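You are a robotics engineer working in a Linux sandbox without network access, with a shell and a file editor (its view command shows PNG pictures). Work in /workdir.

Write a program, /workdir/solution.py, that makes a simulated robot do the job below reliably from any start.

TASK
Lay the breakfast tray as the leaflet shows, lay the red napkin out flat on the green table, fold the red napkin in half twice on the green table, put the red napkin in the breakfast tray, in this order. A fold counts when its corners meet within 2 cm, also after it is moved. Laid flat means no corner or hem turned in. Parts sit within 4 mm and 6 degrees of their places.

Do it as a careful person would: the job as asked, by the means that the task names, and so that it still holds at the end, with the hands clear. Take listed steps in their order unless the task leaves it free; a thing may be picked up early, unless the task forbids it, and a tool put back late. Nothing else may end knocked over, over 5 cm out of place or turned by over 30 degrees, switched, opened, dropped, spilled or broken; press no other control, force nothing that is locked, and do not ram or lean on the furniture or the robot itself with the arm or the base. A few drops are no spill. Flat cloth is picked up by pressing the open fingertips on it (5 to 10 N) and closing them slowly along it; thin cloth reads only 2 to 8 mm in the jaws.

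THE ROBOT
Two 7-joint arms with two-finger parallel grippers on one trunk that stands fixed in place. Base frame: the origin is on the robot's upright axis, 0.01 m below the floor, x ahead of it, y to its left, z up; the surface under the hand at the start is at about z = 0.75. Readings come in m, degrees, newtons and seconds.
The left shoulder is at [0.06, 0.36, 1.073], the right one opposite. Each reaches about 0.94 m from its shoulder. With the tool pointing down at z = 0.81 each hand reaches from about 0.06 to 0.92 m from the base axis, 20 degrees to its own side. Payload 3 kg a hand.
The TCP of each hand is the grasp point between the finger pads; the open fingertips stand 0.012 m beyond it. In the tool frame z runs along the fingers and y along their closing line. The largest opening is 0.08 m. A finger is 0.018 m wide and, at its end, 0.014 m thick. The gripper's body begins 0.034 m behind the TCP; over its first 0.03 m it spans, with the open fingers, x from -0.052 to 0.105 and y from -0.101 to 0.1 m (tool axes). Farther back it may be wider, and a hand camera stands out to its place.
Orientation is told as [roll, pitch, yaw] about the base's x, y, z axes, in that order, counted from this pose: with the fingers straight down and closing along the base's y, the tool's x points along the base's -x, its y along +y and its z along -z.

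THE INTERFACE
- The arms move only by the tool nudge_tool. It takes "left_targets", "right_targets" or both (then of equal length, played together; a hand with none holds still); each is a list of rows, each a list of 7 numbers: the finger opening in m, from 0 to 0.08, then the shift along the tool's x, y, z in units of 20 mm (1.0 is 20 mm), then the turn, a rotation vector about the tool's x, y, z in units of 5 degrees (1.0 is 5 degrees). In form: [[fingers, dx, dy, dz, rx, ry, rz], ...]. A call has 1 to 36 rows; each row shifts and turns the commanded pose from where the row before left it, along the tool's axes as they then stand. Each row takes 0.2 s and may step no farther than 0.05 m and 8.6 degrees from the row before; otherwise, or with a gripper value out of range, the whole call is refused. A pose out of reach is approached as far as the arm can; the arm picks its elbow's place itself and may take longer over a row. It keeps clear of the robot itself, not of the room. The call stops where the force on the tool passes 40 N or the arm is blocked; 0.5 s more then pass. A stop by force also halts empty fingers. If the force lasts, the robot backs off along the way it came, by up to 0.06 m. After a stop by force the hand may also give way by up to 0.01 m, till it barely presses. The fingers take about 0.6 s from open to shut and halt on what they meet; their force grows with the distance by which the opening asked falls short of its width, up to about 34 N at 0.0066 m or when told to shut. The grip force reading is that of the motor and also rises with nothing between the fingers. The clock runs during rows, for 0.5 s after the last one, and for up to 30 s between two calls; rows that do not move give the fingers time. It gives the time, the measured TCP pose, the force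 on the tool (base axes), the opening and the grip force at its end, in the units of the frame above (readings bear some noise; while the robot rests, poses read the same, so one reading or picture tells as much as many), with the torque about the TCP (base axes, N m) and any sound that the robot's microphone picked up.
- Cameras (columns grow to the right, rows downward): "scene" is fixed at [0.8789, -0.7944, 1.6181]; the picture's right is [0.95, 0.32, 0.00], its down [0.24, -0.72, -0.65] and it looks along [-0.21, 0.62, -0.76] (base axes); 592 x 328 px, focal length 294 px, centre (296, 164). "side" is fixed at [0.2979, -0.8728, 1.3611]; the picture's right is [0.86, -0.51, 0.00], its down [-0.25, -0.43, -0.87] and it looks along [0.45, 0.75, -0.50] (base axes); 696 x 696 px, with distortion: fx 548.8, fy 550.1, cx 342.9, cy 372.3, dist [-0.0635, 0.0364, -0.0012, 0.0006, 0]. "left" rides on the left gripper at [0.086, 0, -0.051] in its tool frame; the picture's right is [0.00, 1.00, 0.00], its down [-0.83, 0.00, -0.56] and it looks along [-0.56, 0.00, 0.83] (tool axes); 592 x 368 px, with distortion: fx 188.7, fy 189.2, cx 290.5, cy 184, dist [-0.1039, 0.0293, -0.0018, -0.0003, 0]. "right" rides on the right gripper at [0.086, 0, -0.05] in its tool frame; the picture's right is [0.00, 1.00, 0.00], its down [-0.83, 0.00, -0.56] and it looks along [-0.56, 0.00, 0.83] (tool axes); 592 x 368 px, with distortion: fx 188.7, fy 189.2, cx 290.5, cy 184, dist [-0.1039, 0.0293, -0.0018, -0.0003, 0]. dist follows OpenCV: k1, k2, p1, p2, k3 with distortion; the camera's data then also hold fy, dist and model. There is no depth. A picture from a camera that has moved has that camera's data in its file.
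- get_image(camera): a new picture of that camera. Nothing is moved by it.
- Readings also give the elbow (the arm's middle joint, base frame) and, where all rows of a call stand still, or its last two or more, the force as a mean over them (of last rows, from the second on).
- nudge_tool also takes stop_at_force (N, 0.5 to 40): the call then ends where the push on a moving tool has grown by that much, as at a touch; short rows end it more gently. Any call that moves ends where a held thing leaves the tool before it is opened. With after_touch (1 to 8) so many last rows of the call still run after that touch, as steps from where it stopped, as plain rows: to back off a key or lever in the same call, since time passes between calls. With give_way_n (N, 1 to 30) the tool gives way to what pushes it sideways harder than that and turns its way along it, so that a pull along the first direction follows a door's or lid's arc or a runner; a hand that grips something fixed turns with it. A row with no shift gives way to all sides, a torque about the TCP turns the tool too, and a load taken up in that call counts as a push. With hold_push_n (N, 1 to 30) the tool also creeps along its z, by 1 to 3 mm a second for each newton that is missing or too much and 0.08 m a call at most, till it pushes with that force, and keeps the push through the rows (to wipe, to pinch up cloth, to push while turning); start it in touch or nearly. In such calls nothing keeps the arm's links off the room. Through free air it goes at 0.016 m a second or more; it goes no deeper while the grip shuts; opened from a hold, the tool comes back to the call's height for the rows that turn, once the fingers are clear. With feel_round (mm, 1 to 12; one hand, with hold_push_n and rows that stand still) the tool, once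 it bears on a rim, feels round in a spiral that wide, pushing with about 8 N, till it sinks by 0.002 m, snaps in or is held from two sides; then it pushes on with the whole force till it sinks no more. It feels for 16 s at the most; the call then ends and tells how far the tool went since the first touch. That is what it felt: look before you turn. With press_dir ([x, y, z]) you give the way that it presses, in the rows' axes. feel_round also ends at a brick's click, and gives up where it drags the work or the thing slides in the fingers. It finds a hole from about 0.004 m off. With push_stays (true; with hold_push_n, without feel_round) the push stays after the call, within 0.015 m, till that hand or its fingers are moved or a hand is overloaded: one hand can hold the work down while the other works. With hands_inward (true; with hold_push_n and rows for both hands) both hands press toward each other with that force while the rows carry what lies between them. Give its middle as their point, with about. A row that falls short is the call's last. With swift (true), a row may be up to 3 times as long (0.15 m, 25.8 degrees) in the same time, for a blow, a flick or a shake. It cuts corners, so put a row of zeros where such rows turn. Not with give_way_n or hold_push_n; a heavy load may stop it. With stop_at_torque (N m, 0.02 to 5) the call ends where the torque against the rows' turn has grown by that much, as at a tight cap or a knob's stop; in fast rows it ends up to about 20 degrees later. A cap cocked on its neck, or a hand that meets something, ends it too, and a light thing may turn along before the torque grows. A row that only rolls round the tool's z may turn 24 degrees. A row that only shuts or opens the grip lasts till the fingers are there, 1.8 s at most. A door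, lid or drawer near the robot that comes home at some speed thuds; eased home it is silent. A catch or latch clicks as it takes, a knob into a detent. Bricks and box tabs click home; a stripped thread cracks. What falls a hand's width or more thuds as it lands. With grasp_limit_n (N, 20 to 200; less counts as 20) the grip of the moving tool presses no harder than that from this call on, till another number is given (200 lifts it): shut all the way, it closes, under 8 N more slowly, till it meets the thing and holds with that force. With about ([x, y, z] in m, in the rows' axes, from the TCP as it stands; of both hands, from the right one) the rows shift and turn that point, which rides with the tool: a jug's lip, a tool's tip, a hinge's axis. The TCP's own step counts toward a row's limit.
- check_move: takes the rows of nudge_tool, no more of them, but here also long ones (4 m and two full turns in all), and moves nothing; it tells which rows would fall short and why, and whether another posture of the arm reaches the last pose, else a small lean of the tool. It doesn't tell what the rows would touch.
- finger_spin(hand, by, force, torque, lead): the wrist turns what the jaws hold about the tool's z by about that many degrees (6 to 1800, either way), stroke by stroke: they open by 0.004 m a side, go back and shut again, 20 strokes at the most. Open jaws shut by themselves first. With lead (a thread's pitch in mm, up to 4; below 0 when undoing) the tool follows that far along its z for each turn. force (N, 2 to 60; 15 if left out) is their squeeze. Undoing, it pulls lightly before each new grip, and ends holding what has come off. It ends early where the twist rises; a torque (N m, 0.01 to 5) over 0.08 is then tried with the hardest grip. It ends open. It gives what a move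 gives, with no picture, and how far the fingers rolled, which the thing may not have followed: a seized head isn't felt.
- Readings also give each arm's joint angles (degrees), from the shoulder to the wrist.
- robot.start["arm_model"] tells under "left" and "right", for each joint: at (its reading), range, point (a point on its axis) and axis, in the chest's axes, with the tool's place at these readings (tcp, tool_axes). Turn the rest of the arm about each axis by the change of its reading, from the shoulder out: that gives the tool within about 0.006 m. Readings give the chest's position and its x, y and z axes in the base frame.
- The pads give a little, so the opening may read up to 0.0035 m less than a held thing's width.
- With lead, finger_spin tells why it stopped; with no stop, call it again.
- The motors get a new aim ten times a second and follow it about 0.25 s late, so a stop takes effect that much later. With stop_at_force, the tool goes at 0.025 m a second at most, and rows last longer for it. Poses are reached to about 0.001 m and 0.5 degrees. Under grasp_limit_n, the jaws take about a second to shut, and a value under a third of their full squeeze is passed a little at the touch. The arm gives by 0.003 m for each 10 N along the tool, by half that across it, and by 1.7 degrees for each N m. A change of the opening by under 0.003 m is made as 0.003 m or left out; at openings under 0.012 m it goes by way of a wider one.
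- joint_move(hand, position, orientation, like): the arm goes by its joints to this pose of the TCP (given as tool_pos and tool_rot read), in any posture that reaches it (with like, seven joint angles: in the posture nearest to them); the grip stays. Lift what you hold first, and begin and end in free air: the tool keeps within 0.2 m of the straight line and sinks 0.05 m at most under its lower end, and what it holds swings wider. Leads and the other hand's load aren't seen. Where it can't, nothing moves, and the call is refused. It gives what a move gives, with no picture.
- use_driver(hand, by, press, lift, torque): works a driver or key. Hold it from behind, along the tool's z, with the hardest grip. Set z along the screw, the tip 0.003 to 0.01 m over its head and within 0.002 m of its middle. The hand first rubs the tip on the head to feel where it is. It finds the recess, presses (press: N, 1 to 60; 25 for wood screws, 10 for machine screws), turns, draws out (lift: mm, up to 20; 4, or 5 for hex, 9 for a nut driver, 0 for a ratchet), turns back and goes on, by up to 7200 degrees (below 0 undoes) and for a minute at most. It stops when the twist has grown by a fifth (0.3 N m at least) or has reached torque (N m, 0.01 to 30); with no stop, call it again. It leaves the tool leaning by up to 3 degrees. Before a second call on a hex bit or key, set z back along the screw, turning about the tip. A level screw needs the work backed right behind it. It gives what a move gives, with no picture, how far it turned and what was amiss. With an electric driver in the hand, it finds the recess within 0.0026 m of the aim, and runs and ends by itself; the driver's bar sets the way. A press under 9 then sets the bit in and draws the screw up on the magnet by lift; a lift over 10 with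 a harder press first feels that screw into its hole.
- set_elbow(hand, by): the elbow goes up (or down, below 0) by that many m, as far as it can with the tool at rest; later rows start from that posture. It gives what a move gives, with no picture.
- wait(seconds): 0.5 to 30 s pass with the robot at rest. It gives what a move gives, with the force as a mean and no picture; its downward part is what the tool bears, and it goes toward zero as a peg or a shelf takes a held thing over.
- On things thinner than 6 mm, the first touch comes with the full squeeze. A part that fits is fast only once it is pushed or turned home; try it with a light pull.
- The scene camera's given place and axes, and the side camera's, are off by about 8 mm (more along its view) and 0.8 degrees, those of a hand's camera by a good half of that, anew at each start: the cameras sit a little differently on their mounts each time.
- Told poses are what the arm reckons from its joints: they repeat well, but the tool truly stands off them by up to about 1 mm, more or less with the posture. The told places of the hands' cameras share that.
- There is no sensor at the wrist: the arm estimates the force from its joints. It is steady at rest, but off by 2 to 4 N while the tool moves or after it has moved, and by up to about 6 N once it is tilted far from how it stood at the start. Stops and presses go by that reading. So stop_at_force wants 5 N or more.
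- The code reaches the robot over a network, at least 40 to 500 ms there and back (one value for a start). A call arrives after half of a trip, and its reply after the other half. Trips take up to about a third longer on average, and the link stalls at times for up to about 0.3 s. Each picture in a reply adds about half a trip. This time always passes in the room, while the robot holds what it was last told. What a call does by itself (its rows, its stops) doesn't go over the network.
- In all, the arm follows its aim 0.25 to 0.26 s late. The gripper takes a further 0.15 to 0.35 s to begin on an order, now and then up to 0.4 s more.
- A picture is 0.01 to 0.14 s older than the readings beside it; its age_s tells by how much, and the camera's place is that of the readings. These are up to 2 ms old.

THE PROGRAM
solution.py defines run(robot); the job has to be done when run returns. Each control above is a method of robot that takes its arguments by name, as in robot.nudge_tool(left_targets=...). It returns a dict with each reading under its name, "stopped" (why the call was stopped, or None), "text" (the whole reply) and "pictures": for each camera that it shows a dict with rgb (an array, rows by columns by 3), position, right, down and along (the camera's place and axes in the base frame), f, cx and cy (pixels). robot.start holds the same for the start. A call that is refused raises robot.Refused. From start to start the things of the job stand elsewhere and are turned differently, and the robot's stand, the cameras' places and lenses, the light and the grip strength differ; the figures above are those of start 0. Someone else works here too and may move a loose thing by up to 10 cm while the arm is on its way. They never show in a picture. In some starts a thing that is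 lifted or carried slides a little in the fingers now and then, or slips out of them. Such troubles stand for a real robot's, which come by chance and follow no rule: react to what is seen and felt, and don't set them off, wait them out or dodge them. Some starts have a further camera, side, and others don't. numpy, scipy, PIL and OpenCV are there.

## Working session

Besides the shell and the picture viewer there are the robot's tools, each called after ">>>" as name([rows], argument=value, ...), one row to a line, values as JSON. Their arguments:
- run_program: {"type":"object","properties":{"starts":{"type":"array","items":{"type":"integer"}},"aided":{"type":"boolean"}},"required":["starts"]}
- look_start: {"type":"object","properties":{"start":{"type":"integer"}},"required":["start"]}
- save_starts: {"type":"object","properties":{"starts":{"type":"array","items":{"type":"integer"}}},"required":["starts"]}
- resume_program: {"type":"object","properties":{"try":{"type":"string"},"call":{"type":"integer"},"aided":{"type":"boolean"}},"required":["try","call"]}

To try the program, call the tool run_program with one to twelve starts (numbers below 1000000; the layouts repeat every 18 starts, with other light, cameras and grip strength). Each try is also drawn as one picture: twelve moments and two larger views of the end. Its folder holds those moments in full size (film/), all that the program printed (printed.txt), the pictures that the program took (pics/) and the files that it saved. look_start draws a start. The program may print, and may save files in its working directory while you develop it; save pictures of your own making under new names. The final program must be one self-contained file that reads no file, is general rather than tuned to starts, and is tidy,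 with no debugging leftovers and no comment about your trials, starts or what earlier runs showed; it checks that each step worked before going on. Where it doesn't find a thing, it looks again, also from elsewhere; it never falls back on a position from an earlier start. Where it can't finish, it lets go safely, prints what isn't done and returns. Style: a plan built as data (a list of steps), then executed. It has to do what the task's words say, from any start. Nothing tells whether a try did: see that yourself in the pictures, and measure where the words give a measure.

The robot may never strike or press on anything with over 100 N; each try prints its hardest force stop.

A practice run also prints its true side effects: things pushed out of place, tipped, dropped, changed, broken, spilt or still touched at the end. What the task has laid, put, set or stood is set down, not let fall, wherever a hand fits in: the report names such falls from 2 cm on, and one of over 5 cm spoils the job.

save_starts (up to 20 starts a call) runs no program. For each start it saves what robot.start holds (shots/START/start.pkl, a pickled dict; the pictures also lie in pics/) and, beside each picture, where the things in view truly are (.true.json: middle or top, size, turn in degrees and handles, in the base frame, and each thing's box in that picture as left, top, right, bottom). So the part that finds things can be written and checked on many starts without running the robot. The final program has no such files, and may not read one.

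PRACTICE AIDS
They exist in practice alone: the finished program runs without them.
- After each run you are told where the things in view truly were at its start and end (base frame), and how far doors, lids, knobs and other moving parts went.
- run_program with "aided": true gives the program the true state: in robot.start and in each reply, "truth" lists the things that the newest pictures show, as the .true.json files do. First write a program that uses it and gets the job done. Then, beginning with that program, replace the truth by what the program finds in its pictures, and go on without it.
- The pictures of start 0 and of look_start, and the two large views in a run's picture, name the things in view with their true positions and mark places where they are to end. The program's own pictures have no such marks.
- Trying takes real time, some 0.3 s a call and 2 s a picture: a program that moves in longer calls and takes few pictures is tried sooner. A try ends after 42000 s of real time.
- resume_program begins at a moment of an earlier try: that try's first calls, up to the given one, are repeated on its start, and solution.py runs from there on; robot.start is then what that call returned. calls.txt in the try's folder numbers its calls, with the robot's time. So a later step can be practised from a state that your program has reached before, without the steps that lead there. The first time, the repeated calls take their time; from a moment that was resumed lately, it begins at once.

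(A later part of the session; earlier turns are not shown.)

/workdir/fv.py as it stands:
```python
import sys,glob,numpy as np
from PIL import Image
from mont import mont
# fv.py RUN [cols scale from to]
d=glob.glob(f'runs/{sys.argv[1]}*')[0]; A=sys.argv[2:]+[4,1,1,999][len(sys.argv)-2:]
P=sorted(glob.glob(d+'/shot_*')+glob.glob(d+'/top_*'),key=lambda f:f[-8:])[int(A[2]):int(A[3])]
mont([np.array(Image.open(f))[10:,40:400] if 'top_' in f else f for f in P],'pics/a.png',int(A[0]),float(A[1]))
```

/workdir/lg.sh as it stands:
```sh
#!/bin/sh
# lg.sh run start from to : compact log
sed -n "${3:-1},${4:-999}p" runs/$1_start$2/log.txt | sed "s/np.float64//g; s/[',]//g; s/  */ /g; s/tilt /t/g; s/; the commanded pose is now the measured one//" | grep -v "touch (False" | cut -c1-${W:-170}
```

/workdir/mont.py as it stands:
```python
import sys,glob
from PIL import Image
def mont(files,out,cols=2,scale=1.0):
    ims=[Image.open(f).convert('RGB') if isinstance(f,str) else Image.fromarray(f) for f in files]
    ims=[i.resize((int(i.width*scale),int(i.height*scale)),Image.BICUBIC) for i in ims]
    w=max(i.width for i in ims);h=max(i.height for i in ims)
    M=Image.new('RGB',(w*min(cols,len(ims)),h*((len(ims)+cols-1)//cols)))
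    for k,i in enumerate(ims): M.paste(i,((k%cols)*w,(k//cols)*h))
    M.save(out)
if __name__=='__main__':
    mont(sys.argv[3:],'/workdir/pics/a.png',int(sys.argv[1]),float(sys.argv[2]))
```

```bash
cd /workdir && W=140 ./lg.sh 025 8 | sed 's/\.0\b//g'; python fv.py 025 5 0.85 1
```

```text
[6 212s] sheet 1.055 ([[-307 281 6] [58 293 1] [82 -65 1] [-280 -89 1]] 0.99 11)
[11 233s] pinch [(l [-124 266 30] 1.9 [0 1 0]) (r [-100 -59 29] 1.9 [-0 2 -0])]
[16 241s] shot ([[-365 157 42] [-355 145 24] [-90 -109 21] [-101 -101 24]] 0.09 206) [1.9 1.9]
[18 246s] shot ([[-326 195 4] [-328 179 1] [-63 -83 1] [-77 -80 1]] 0.48 33) [1.9 1.9]
[20 255s] FOLD1 [[2 16 2] [-13 4 0]]
[23 258s] sheet 0.532 ([[-327 191 3] [-329 174 1] [-63 -83 1] [-76 -79 1]] 0.52 19)
[28 283s] pinch [(l [-92 149 29] 3 [-2 -3 -1]) (r [-184 55 29] 3 [2 2 -2])]
[29 283s] shot ([[-308 167 4] [-311 159 1] [-71 -60 1] [-85 -51 1]] 0.42 39) [3 3]
[30 283s] shot ([[-308 167 4] [-311 159 1] [-71 -60 1] [-85 -51 1]] 0.42 39) [3 3]
[34 289s] shot ([[-288 131 18] [-288 129 17] [-227 126 25] [-236 126 47]] 0.1 204) [3 3]
[36 294s] shot ([[-261 102 1] [-258 92 1] [-153 21 1] [-156 33 2]] 0.28 41) [3 3]
[41 301s] sheet 0.302 ([[-246 89 1] [-242 78 1] [-122 12 1] [-123 24 2]] 0.3 54)
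[41 301s] FOLD2 [[-124 77 0] [-120 66 0] [-1 12 1]]
[46 317s] pinch [(l [-350 634 340] 79.9 [1 -1 0]) (r [-50 10 32] 1.9 [-1 1 -1])]
[47 317s] shot ([[-247 92 1] [-242 80 1] [-123 32 1] [-121 43 2]] 0.29 53) [79.9 1.9]
[50 322s] shot ([[-306 33 1] [-247 85 1] [-190 -41 1] [-200 -129 1]] 0.33 113) [79.9 1.9]
[52 325s] shot ([[-328 -139 1] [-243 -3 1] [-193 -115 1] [-231 -221 11]] 0.34 113) [79.9 1.9]
[54 328s] shot ([[-307 -186 14] [-289 -79 1] [-157 -147 1] [-234 -266 9]] 0.36 65) [79.9 1.9]
[58 333s] shot ([[-307 -186 14] [-289 -78 1] [-157 -147 1] [-234 -265 9]] 0.36 62) [79.9 30]
[58 333s] TRAY [[-150 -39 13] [-132 69 0] [-76 -118 8]]
[58 333s] END real 290
```

View /workdir/pics/a.png

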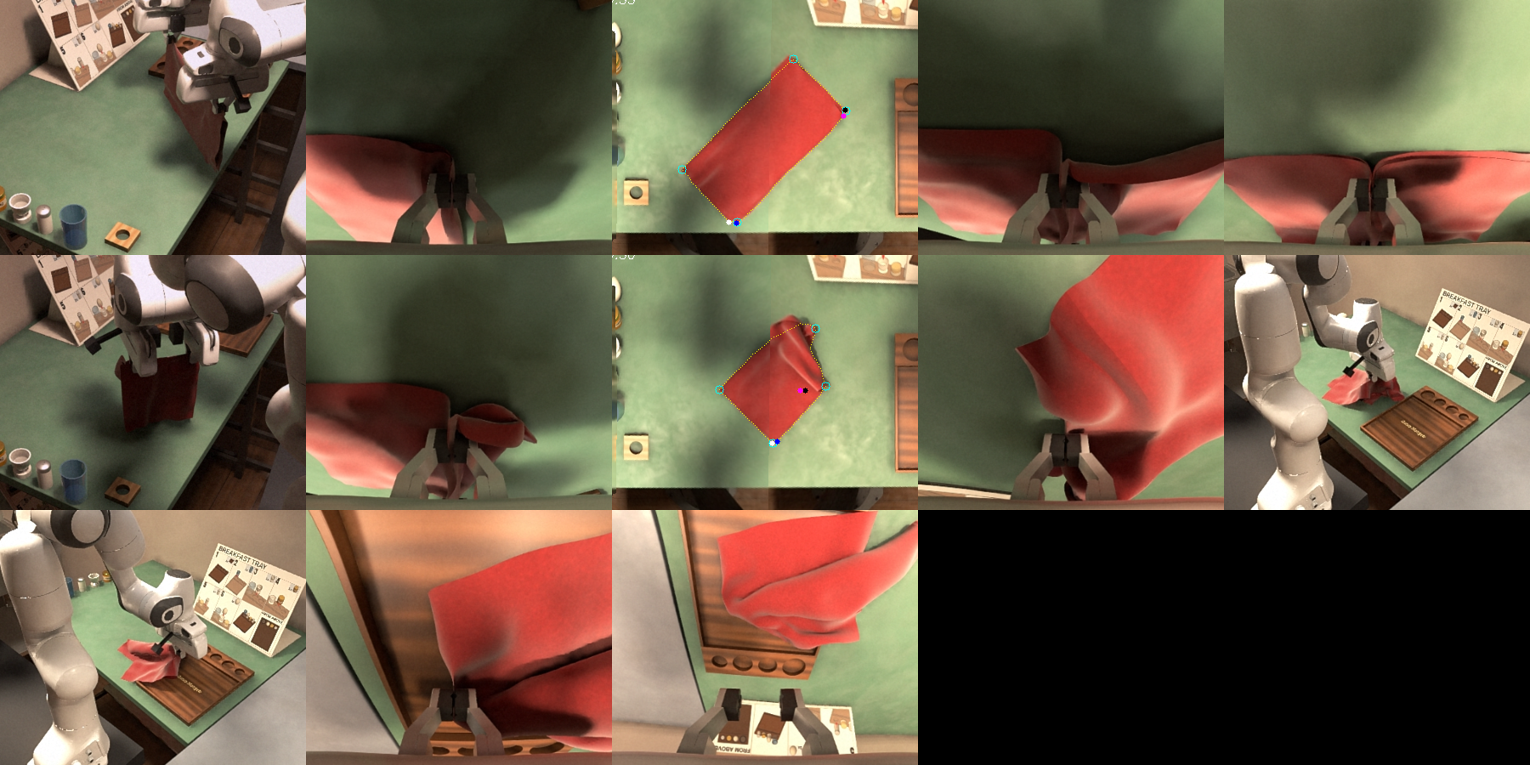

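```bash
cd /workdir && ls -la src dev && cat build.sh
```

```text
dev:
total 64
drwxr-xr-x 2 agent agent 4096 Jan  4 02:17 .
drwxr-xr-x 9 agent agent 4096 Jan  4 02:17 ..
-rw-r--r-- 1 agent agent 3117 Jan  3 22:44 base0.py
-rw-r--r-- 1 agent agent 5535 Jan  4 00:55 cd.py
-rw-r--r-- 1 agent agent 3666 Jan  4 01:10 debug.py
-rw-r--r-- 1 agent agent 1599 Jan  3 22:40 e1.py
-rw-r--r-- 1 agent agent 1090 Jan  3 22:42 e2.py
-rw-r--r-- 1 agent agent 1664 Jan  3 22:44 e3.py
-rw-r--r-- 1 agent agent 1232 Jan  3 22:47 e4.py
-rw-r--r-- 1 agent agent  230 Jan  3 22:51 e5.py
-rw-r--r-- 1 agent agent  322 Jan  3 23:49 e6.py
-rw-r--r-- 1 agent agent 3643 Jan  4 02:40 fx.py
-rw-r--r-- 1 agent agent  503 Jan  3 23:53 r1.py
-rw-r--r-- 1 agent agent  144 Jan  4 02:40 x.py
-rw-r--r-- 1 agent agent 1706 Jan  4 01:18 x_fold.py

src:
total 84
drwxr-xr-x 2 agent agent  4096 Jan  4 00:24 .
drwxr-xr-x 9 agent agent  4096 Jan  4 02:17 ..
-rw-r--r-- 1 agent agent  3322 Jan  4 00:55 10_base.py
-rw-r--r-- 1 agent agent  6224 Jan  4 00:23 20_shapes.py
-rw-r--r-- 1 agent agent  9533 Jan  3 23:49 30_view.py
-rw-r--r-- 1 agent agent  8578 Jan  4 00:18 40_world.py
-rw-r--r-- 1 agent agent  6572 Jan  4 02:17 50_arms.py
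-rw-r--r-- 1 agent agent  6696 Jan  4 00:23 60_bench.py
-rw-r--r-- 1 agent agent 14782 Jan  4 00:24 70_parts.py
-rw-r--r-- 1 agent agent  7873 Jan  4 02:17 80_cloth.py
#!/bin/sh
# build.sh [extra dev files]: concatenates src/*.py (+ dev files) into solution.py
cd /workdir && cat src/*.py "$@" > solution.py && cp solution.py lib.py && python3 -m py_compile solution.py
```

```bash
cd /workdir && cat src/10_base.py src/20_shapes.py src/30_view.py
```

```text
"""Lay the breakfast tray, then spread the napkin, fold it twice and put it in the tray.

The job is the list PLAN at the end of this file. Lengths are in metres and angles in degrees.
A tool pose is [x, y, z, roll, pitch, yaw] as the robot reads it; a frame is a 4 x 4 matrix.
"""
from collections import namedtuple
from copy import copy
from itertools import combinations, product

import cv2
import numpy as np
from scipy import ndimage
from scipy.optimize import least_squares
from scipy.spatial.distance import cdist
from scipy.spatial.transform import Rotation

HANDS = ("left", "right")
UP = np.array([0.0, 0.0, 1.0])


class Setback(Exception):
    """An attempt did not work out; the step may be tried again."""


# ---------------------------------------------------------------- geometry

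def norm(v):
    return np.linalg.norm(v, axis=-1)


def unit(v):
    return v / np.maximum(norm(v), 1e-12)[..., None]


def heading(angle):
    """The level unit vector that points that many degrees left of the base's x."""
    return np.array([np.cos(np.radians(angle)), np.sin(np.radians(angle)), 0.0])


def bearing(v):
    return np.degrees(np.arctan2(v[1], v[0]))


def wrapped(angle, middle=0.0, period=360.0):
    return (angle - middle + period / 2) % period - period / 2 + middle


def angle_between(a, b):
    return np.degrees(np.arccos(np.clip(np.sum(unit(a) * unit(b), -1), -1, 1)))


def frame(rotation, origin):
    result = np.eye(4)
    result[:3, :3], result[:3, 3] = rotation, origin
    return result


def level_frame(origin, yaw=0.0, tilt=0.0):
    """A frame whose z leans by tilt toward the heading yaw."""
    return frame(Rotation.from_euler("yz", [tilt, yaw], degrees=True).as_matrix(), origin)


def shifted(start, by):
    """The frame moved by by[:3] and turned about its own origin by the rotation vector by[3:]."""
    turn = cv2.Rodrigues(np.radians(np.asarray(by[3:6], float)))[0]
    return frame(turn @ start[:3, :3], start[:3, 3] + by[:3])


def inverse(f):
    return frame(f[:3, :3].T, -f[:3, :3].T @ f[:3, 3])


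def placed(f, points):
    return np.asarray(points, float) @ f[:3, :3].T + f[:3, 3]


def pose(position, yaw=0.0, lean=0.0, roll=0.0):
    """A tool pose. A positive lean tips the hand about its closing line, camera side up."""
    return np.array([*position, roll, lean, yaw], float)


def raised(p, by):
    result = np.array(p, float)
    result[2] += by
    return result


def at_height(p, z):
    return raised(p, z - p[2])


POINTING_DOWN = np.diag([-1.0, 1.0, -1.0])


def tool_frame(p):
    return frame(Rotation.from_euler("xyz", p[3:], degrees=True).as_matrix() @ POINTING_DOWN, p[:3])


def tool_pose(f):
    return np.r_[f[:3, 3], Rotation.from_matrix(f[:3, :3] @ POINTING_DOWN).as_euler("xyz", degrees=True)]


def box(xs, ys, zs, spacing=1.0):
    """A lattice of points that fills the box with these ranges."""
    axes = [np.linspace(a, b, int(abs(b - a) / spacing) + 2) for a, b in (xs, ys, zs)]
    return np.array(list(product(*axes)))


def circle(radius, z, count):
    """Points and counter-clockwise tangents of a level circle round the z axis."""
    a = np.linspace(0, 2 * np.pi, count, endpoint=False)
    return (np.c_[radius * np.cos(a), radius * np.sin(a), np.full(count, z)],
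            np.c_[-np.sin(a), np.cos(a), np.zeros(count)])


# ---------------------------------------------------------------- shapes of the things

# An outline is what edges a shape shows to an eye: points, tangents (the inside lies to their
# left) and for each the change of colour on the way out; a cue of zeros stands for any change.
Outline = namedtuple("Outline", "points tangents cues")
ANY_CHANGE, BRIGHTER, GREENER = (0.0, 0.0, 0.0), (0.33, 0.33, 0.33), (-0.62, 1.0, 0.0)

FINGERTIP, PALM = 0.012, 0.0325
OPEN = 0.08
PAD_EDGES = 0.001 * np.array([
    [[9.3, 49.1, 9.2], [9.3, 38.8, 9.0]], [[9.2, 49.2, -6.0], [9.2, 49.4, 8.9]],
    [[-8.9, 40.0, -5.5], [-8.9, 49.3, -5.5]], [[-8.0, 40.1, 0.7], [-9.0, 40.0, -5.7]],
    [[-5.9, 39.8, 11.3], [-7.8, 39.8, 7.6]]])
HAND_BODY = np.vstack([box((-0.019, 0.019), (-0.104, 0.104), (-0.06, -0.034), 0.016),
                       box((-0.032, 0.032), (-0.104, 0.104), (-0.11, -0.07), 0.03),
                       box((-0.052, -0.03), (-0.02, 0.02), (-0.083, -0.043), 0.016),
                       box((0.06, 0.108), (-0.02, 0.02), (-0.085, -0.046), 0.016),
                       box((-0.05, 0.05), (-0.06, 0.06), (-0.26, -0.14), 0.045)])
LINE_OF_SIGHT = np.linspace([0.08, 0, -0.045], [0.03, 0, 0.0], 8)

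TRAY_HALF = np.array([0.158, 0.124])
TRAY_TOP, TRAY_FLOOR = 0.018, 0.006
TRAY_BED, TRAY_BED_HALF = np.array([-0.034, 0.0, TRAY_FLOOR]), 0.118
WELLS = [(0.121, 0.080, 0.0265), (0.121, 0.020, 0.0215), (0.121, -0.036, 0.0225), (0.121, -0.088, 0.0175)]


def joined(pieces):
    """One outline from (points, tangents, cue) pieces."""
    return Outline(*(np.concatenate([np.broadcast_to(piece[k], piece[0].shape) for piece in pieces])
                     for k in range(3)))


def finger_points(gap):
    """Points that fill the two fingers, in the tool's frame."""
    one = np.vstack([box((-0.009, 0.009), (0, 0.014), (-0.006, FINGERTIP)),
                     box((-0.01, 0.01), (0.01, 0.027), (-0.034, -0.022))]) + [0, gap / 2, 0]
    return np.vstack([one, one * [1, -1, 1]])


def pad_outline(eye):
    """The black pads of the fully open fingers, in the tool's frame."""
    pieces = []
    for (a, b), side in product(PAD_EDGES, (1, -1)):
        mirror = np.array([1, side, 1])
        pieces.append((np.linspace(a, b, 9)[2:-2] * mirror, unit(b - a) * mirror * side, BRIGHTER))
    return joined(pieces)


def tray_border(eye):
    pieces = []
    for out in map(heading, (0, 90, 180, 270)):
        along = np.cross(UP, out)
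        depth, half = abs(out[:2]) @ TRAY_HALF, abs(along[:2]) @ TRAY_HALF - 0.01
        middle = out * depth + UP * (0.0 if eye @ out > depth else TRAY_TOP)
        pieces.append((np.linspace(middle - along * half, middle + along * half, 32), along, GREENER))
    return joined(pieces)


def well_rims(eye):
    rims = [(circle(radius, TRAY_TOP, 28), [x, y, 0]) for x, y, radius in WELLS]
    return joined([(points + middle, tangents, BRIGHTER) for (points, tangents), middle in rims])


def tray_outline(eye):
    return joined([tray_border(eye), well_rims(eye)])


class Part:
    """A round part. Its frame has the origin at half height and z along the axis."""

    def __init__(self, name, colour, pieces, grip_height, lying, rim=True):
        """pieces: convex stretches of the profile as (radius, height) in mm; lying: (tilt, height)."""
        pieces = [0.001 * np.array(piece, float) for piece in pieces]
        self.name, self.colour, self.lying, self.rim = name, colour, lying, rim
        self.profile = np.concatenate(pieces)
        self.radius, self.height = self.profile.max(axis=0)
        self.grip = grip_height - self.height / 2
        self.skins = [np.concatenate([circle(r, z - self.height / 2, 60)[0] for r, z in piece])
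                      for piece in pieces]
        self.skin = np.concatenate(self.skins)[::5]

    def width_at(self, z):
        return 2 * np.interp(z + self.height / 2, self.profile[:, 1], self.profile[:, 0])

    def sunk(self, depth):
        """What shows of the part when it sits that deep in a hollow."""
        twin = copy(self)
        floor = [-1, -1, depth - self.height / 2]
        twin.skins, twin.skin = [np.maximum(skin, floor) for skin in self.skins], np.maximum(self.skin, floor)
        return twin

    def outline(self, eye):
        sight = unit(-eye)
        across = unit(np.cross(sight, [0.36, 0.48, 0.8]))
        plane = np.array([across, np.cross(across, sight)]).T

        def flat(points):
            return (1000 * (points - eye) @ plane / ((points - eye) @ sight)[:, None]).astype(np.float32)

        hulls = [skin[cv2.convexHull(flat(skin), returnPoints=False)[:, 0]] for skin in self.skins]
        pieces = []
        for hull in hulls:
            loop = np.vstack([hull, hull[:1]])
            run = np.r_[0, np.cumsum(norm(np.diff(flat(loop), axis=0)))]
            at = np.interp(np.linspace(0, run[-1], 56 // len(hulls), endpoint=False), run, range(len(loop)))
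            k = at.astype(int)
            points = loop[k] + (loop[k + 1] - loop[k]) * (at - k)[:, None]
            steps = np.roll(points, -1, axis=0) - np.roll(points, 1, axis=0)
            shown = np.ones(len(points), bool)
            for other in (flat(h) for h in hulls if h is not hull):
                shown &= [cv2.pointPolygonTest(other, p.tolist(), False) < 0 for p in flat(points)]
            pieces.append((points[shown], unit(steps[shown]), ANY_CHANGE))
        if self.rim and eye[2] > self.height / 2:
            pieces.append((*circle(self.profile[-1, 0], self.height / 2, 32), ANY_CHANGE))
        return joined(pieces)


EGG_PROFILE = [(21.5 * np.sin(a) * (1 + 0.125 * np.cos(a)), 28.5 * (1 - np.cos(a)))
               for a in np.linspace(0, np.pi, 31)]
GLASS = Part("juice glass", "blue", [[(25, 0), (28, 82)]], 0.066, (88, 0.0265))
CUP = Part("egg cup", "white", [[(20, 0), (20, 13), (12, 18)], [(12, 18), (20, 30), (23.5, 52)]],
           0.043, (86, 0.0217))
JAR = Part("honey jar", "gold", [[(19, 0), (21, 2), (21, 45), (20.3, 46)]], 0.036, (90, 0.021))
SHAKER = Part("salt shaker", "white", [[(16, 0), (16, 58), (10, 63), (4, 64)]], 0.046, (90, 0.016), rim=False)
EGG = Part("egg", "white", [EGG_PROFILE], 0.0335, (92, 0.0205), rim=False)
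PARTS = (GLASS, CUP, JAR, SHAKER, EGG)
EGG_IN_REST = 0.036


# ---------------------------------------------------------------- pictures

class Mount:
    """Where a hand's camera is said to sit in the tool's frame, and how far off that it is."""

    def __init__(self, told):
        self.told, self.error = told, np.zeros(6)


def camera_frame(picture):
    axes = np.array([picture["right"], picture["down"], picture["along"]], float).T
    return frame(Rotation.from_matrix(axes).as_matrix(), picture["position"])


def sample(image, pixels):
    """The image's values at these (column, row) places, interpolated."""
    flat = np.clip(pixels, -9, 9999).astype(np.float32).reshape(-1, 2)
    grid = np.resize(flat, (len(flat) // 512 + 1, 512, 2))
    values = cv2.remap(image, grid, None, cv2.INTER_LINEAR, borderMode=cv2.BORDER_REPLICATE)
    return values.reshape(-1, *image.shape[2:])[:len(flat)].reshape(pixels.shape[:-1] + image.shape[2:])


class View:
    """One picture with its camera, its edges and its colours."""

    def __init__(self, picture, mount=None, gap=OPEN):
        self.rgb = np.asarray(picture["rgb"], np.float32)
        self.told, self.mount, self.gap = camera_frame(picture), mount, gap
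        self.focal = np.array([picture["f"], picture.get("fy", picture["f"])], float)
        self.centre = np.array([picture["cx"], picture["cy"]], float) - 0.5
        self.dist = np.array(picture.get("dist", np.zeros(5)), float)
        self.find_edges()
        self.find_colours()
        self.settle()

    def find_edges(self):
        r, g, b = cv2.split(np.log(cv2.GaussianBlur(self.rgb, (0, 0), 0.8) + 15))
        tones = cv2.merge([(r + g + b) / 3, 2 * (r - g), 2 * (b - g)])
        self.slopes = [cv2.Sobel(tones, cv2.CV_32F, dx, 1 - dx, scale=0.125) for dx in (1, 0)]

    def find_colours(self):
        """A mask for each colour. Tints are counted from the table's green, which takes out the cast."""
        r, g, b = cv2.split(np.log(cv2.GaussianBlur(self.rgb, (0, 0), 0.7) + 4))
        table = (g - r > 0.1) & (g - b > 0.15)
        usual = [np.median(c[table]) for c in (r - g, b - g)] if table.sum() > 500 else [-0.24, -0.3]
        red, blue = r - g - np.float32(usual[0]), b - g - np.float32(usual[1])
        green = (red < 0.2) & (abs(blue) < 0.19)
        levels = np.clip(100 + 500 * red * green, 0, 255).astype(np.uint8)
        redder = red - (cv2.medianBlur(levels, 61) - 100.0) / 500 > 0.09
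        cloth = (red > 0.5) & (blue > 0.14 - 0.6 * np.maximum(red - 0.8, 0))
        masks = {"green": green, "red": cloth,
                 "foreign": (redder | ~green) & ~cloth,
                 "blue": (blue > 0.15) & (red < blue - 0.05),
                 "gold": (red > 0.2) & (blue < -0.4),
                 "wood": (red > 0.45) & (blue < 0.14) & ~cloth,
                 "white": redder & (red < 0.6) & (blue > -0.15) & (blue < red + 0.05) | (g > np.log(250))}
        self.masks = {name: mask.astype(np.float32) for name, mask in masks.items()}

    def settle(self):
        """Take up the mount's present error: place the camera and mask the hand in its picture."""
        self.frame = self.told
        self.clear = np.zeros(self.rgb.shape[:2], np.float32)
        self.clear[3:-3, 3:-3] = 1
        if self.mount:
            self.frame = self.told @ shifted(np.eye(4), self.mount.error)
            self.tool = self.told @ inverse(self.mount.told)
            half = self.gap / 2
            pad = box((-0.0095, 0.0095), (half, half + 0.014), (-0.007, FINGERTIP))
            shank = np.vstack([box((-0.01, 0.01), (half + 0.008, half + 0.016), (-0.007, -0.005)),
                               box((-0.011, 0.011), (half + 0.004, half + 0.028), (-0.04, -0.028))])
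            shapes = [points * [1, side, 1] for points in (pad, shank) for side in (1, -1)]
            shapes += [box((-0.014, 0.014), (y, y + 0.02), (-0.06, -0.034)) for y in np.arange(-0.11, 0.1, 0.02)]
            for points in shapes:
                self.ignore(placed(self.tool, points))
        self.eye = self.frame[:3, 3]

    def ignore(self, points):
        """Mask what lies behind the convex thing that these points span."""
        hull = cv2.convexHull(np.round(self.project(points)).astype(np.int32))
        cv2.fillConvexPoly(self.clear, hull, 0)
        cv2.polylines(self.clear, [hull], True, 0, 4)

    def pixels(self, points):
        """Where points given in the camera's own frame show."""
        depth = np.maximum(points[..., 2], 1e-3)
        x, y = points[..., 0] / depth, points[..., 1] / depth
        k1, k2, p1, p2, k3 = self.dist
        r = np.minimum(x * x + y * y, 9.0)
        scale = 1 + r * (k1 + r * (k2 + r * k3))
        return np.stack([x * scale + 2 * p1 * x * y + p2 * (r + 2 * x * x),
                         y * scale + 2 * p2 * x * y + p1 * (r + 2 * y * y)], -1) * self.focal + self.centre

    def project(self, points):
        return self.pixels(placed(inverse(self.frame), points))

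    def shows(self, pixels):
        return sample(self.clear, pixels) > 0.99

    def colours(self, points):
        """For each colour, which of the points show in it; under "seen", which show at all."""
        pixels = self.project(points)
        seen = self.shows(pixels)
        return {"seen": seen, **{name: seen & (sample(mask, pixels) > 0.5) for name, mask in self.masks.items()}}

    def trace(self, points, tangents):
        """Pixels and outward normals of an outline given in the camera's frame."""
        pixels = self.pixels(points)
        along = unit(self.pixels(points + 0.0005 * tangents) - pixels)
        return pixels, np.stack([-along[..., 1], along[..., 0]], -1)

    def support(self, shape, where, shifts=np.zeros((1, 3))):
        """How much of the shape's outline lies on edges, and how much of it shows, for each shift."""
        outline = shape(placed(inverse(where), self.eye))
        to_camera = inverse(self.frame)
        points = placed(to_camera, placed(where, outline.points) + shifts[:, None])
        pixels, out = self.trace(points, outline.tangents @ (to_camera @ where)[:3, :3].T)
        gx, gy = (sample(slope, pixels) for slope in self.slopes)
        across = norm(gx * out[..., :1] + gy * out[..., 1:])
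        along = norm(gx * out[..., 1:] - gy * out[..., :1])
        shown = self.shows(pixels) & (sample(self.masks["red"], pixels - 2.5 * out) < 0.5)
        strength = np.maximum(across - 2 * along, 0) / (across + 0.04)
        return (strength * shown).mean(axis=1), shown.mean(axis=1)

    def match(self, outline, to_camera, reach):
        """The strongest edge within reach pixels of each outline point: place, normal and weight."""
        pixels, out = self.trace(placed(to_camera, outline.points), outline.tangents @ to_camera[:3, :3].T)
        steps = np.arange(-reach - 3, reach + 3.01, 0.5)
        line = pixels[:, None] + out[:, None] * steps[:, None]
        sideways = out[:, None, ::-1] * [1, -1]
        profile = np.mean([sample(self.rgb, line + k * sideways) for k in (-1.5, -0.5, 0.5, 1.5)], axis=0)
        slope, relative = (2 * ndimage.gaussian_filter1d(p, 1.5, axis=1, order=1)[:, 5:-5]
                           for p in (profile, 80 * np.log(profile + 25)))
        strength = np.where(outline.cues.any(axis=1)[:, None], np.sum(slope * outline.cues[:, None], -1),
                            norm(relative))
        rows, k = np.arange(len(pixels)), strength[:, 1:-1].argmax(axis=1) + 1
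        before, peak, after = (strength[rows, k + i] for i in (-1, 0, 1))
        found = (peak > np.maximum(before, after)) & (peak > 1.5)
        offset = steps[5:-5][k] + found * 0.25 * (before - after) / np.minimum(before - 2 * peak + after, -1e-6)
        return pixels + out * offset[:, None], out, found * np.minimum(peak / 6, 1)


def support(views, shape, where, shifts=np.zeros((1, 3))):
    """The share of the shape's outline that lies on edges in these views, for each shift."""
    on_edges, shown = np.sum([view.support(shape, where, shifts) for view in views], axis=0)
    return on_edges / np.maximum(shown, 0.6)


def fit(terms, spread, reaches):
    """The numbers, each about its spread from zero, that bring outlines onto the pictures' edges.

    A term is (view, shape, to_camera), where to_camera(numbers) is the shape's frame in the camera's.
    """
    spread = np.asarray(spread, float)
    numbers = np.zeros(len(spread))
    for reach in reaches:
        matches = []
        for view, shape, to_camera in terms:
            where = to_camera(numbers * spread)
            outline = shape(inverse(where)[:3, 3])
            edges, out, weight = view.match(outline, where, reach)
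            use = (weight > 0) & (view.shows(edges) | (shape is pad_outline))
            matches.append((view, to_camera, outline.points[use], edges[use], out[use] * weight[use, None]))
        soft = max(reach / 6, 0.5)

        def misses(x):
            miss = np.concatenate([np.sum((view.pixels(placed(to_camera(x * spread), points)) - edges) * out, 1)
                                   for view, to_camera, points, edges, out in matches])
            return np.r_[np.sign(miss) * soft * np.sqrt(np.log1p((miss / soft) ** 2)), x]

        numbers = least_squares(misses, numbers, ftol=1e-4, xtol=1e-4, max_nfev=15).x
    return numbers * spread


def refined(views, shape, where, spread, reaches=(3, 2)):
    """The frame near where in which the shape fits the views best."""
    terms = [(view, shape, lambda x, back=inverse(view.frame): back @ shifted(where, x)) for view in views]
    return shifted(where, fit(terms, spread, reaches))
```

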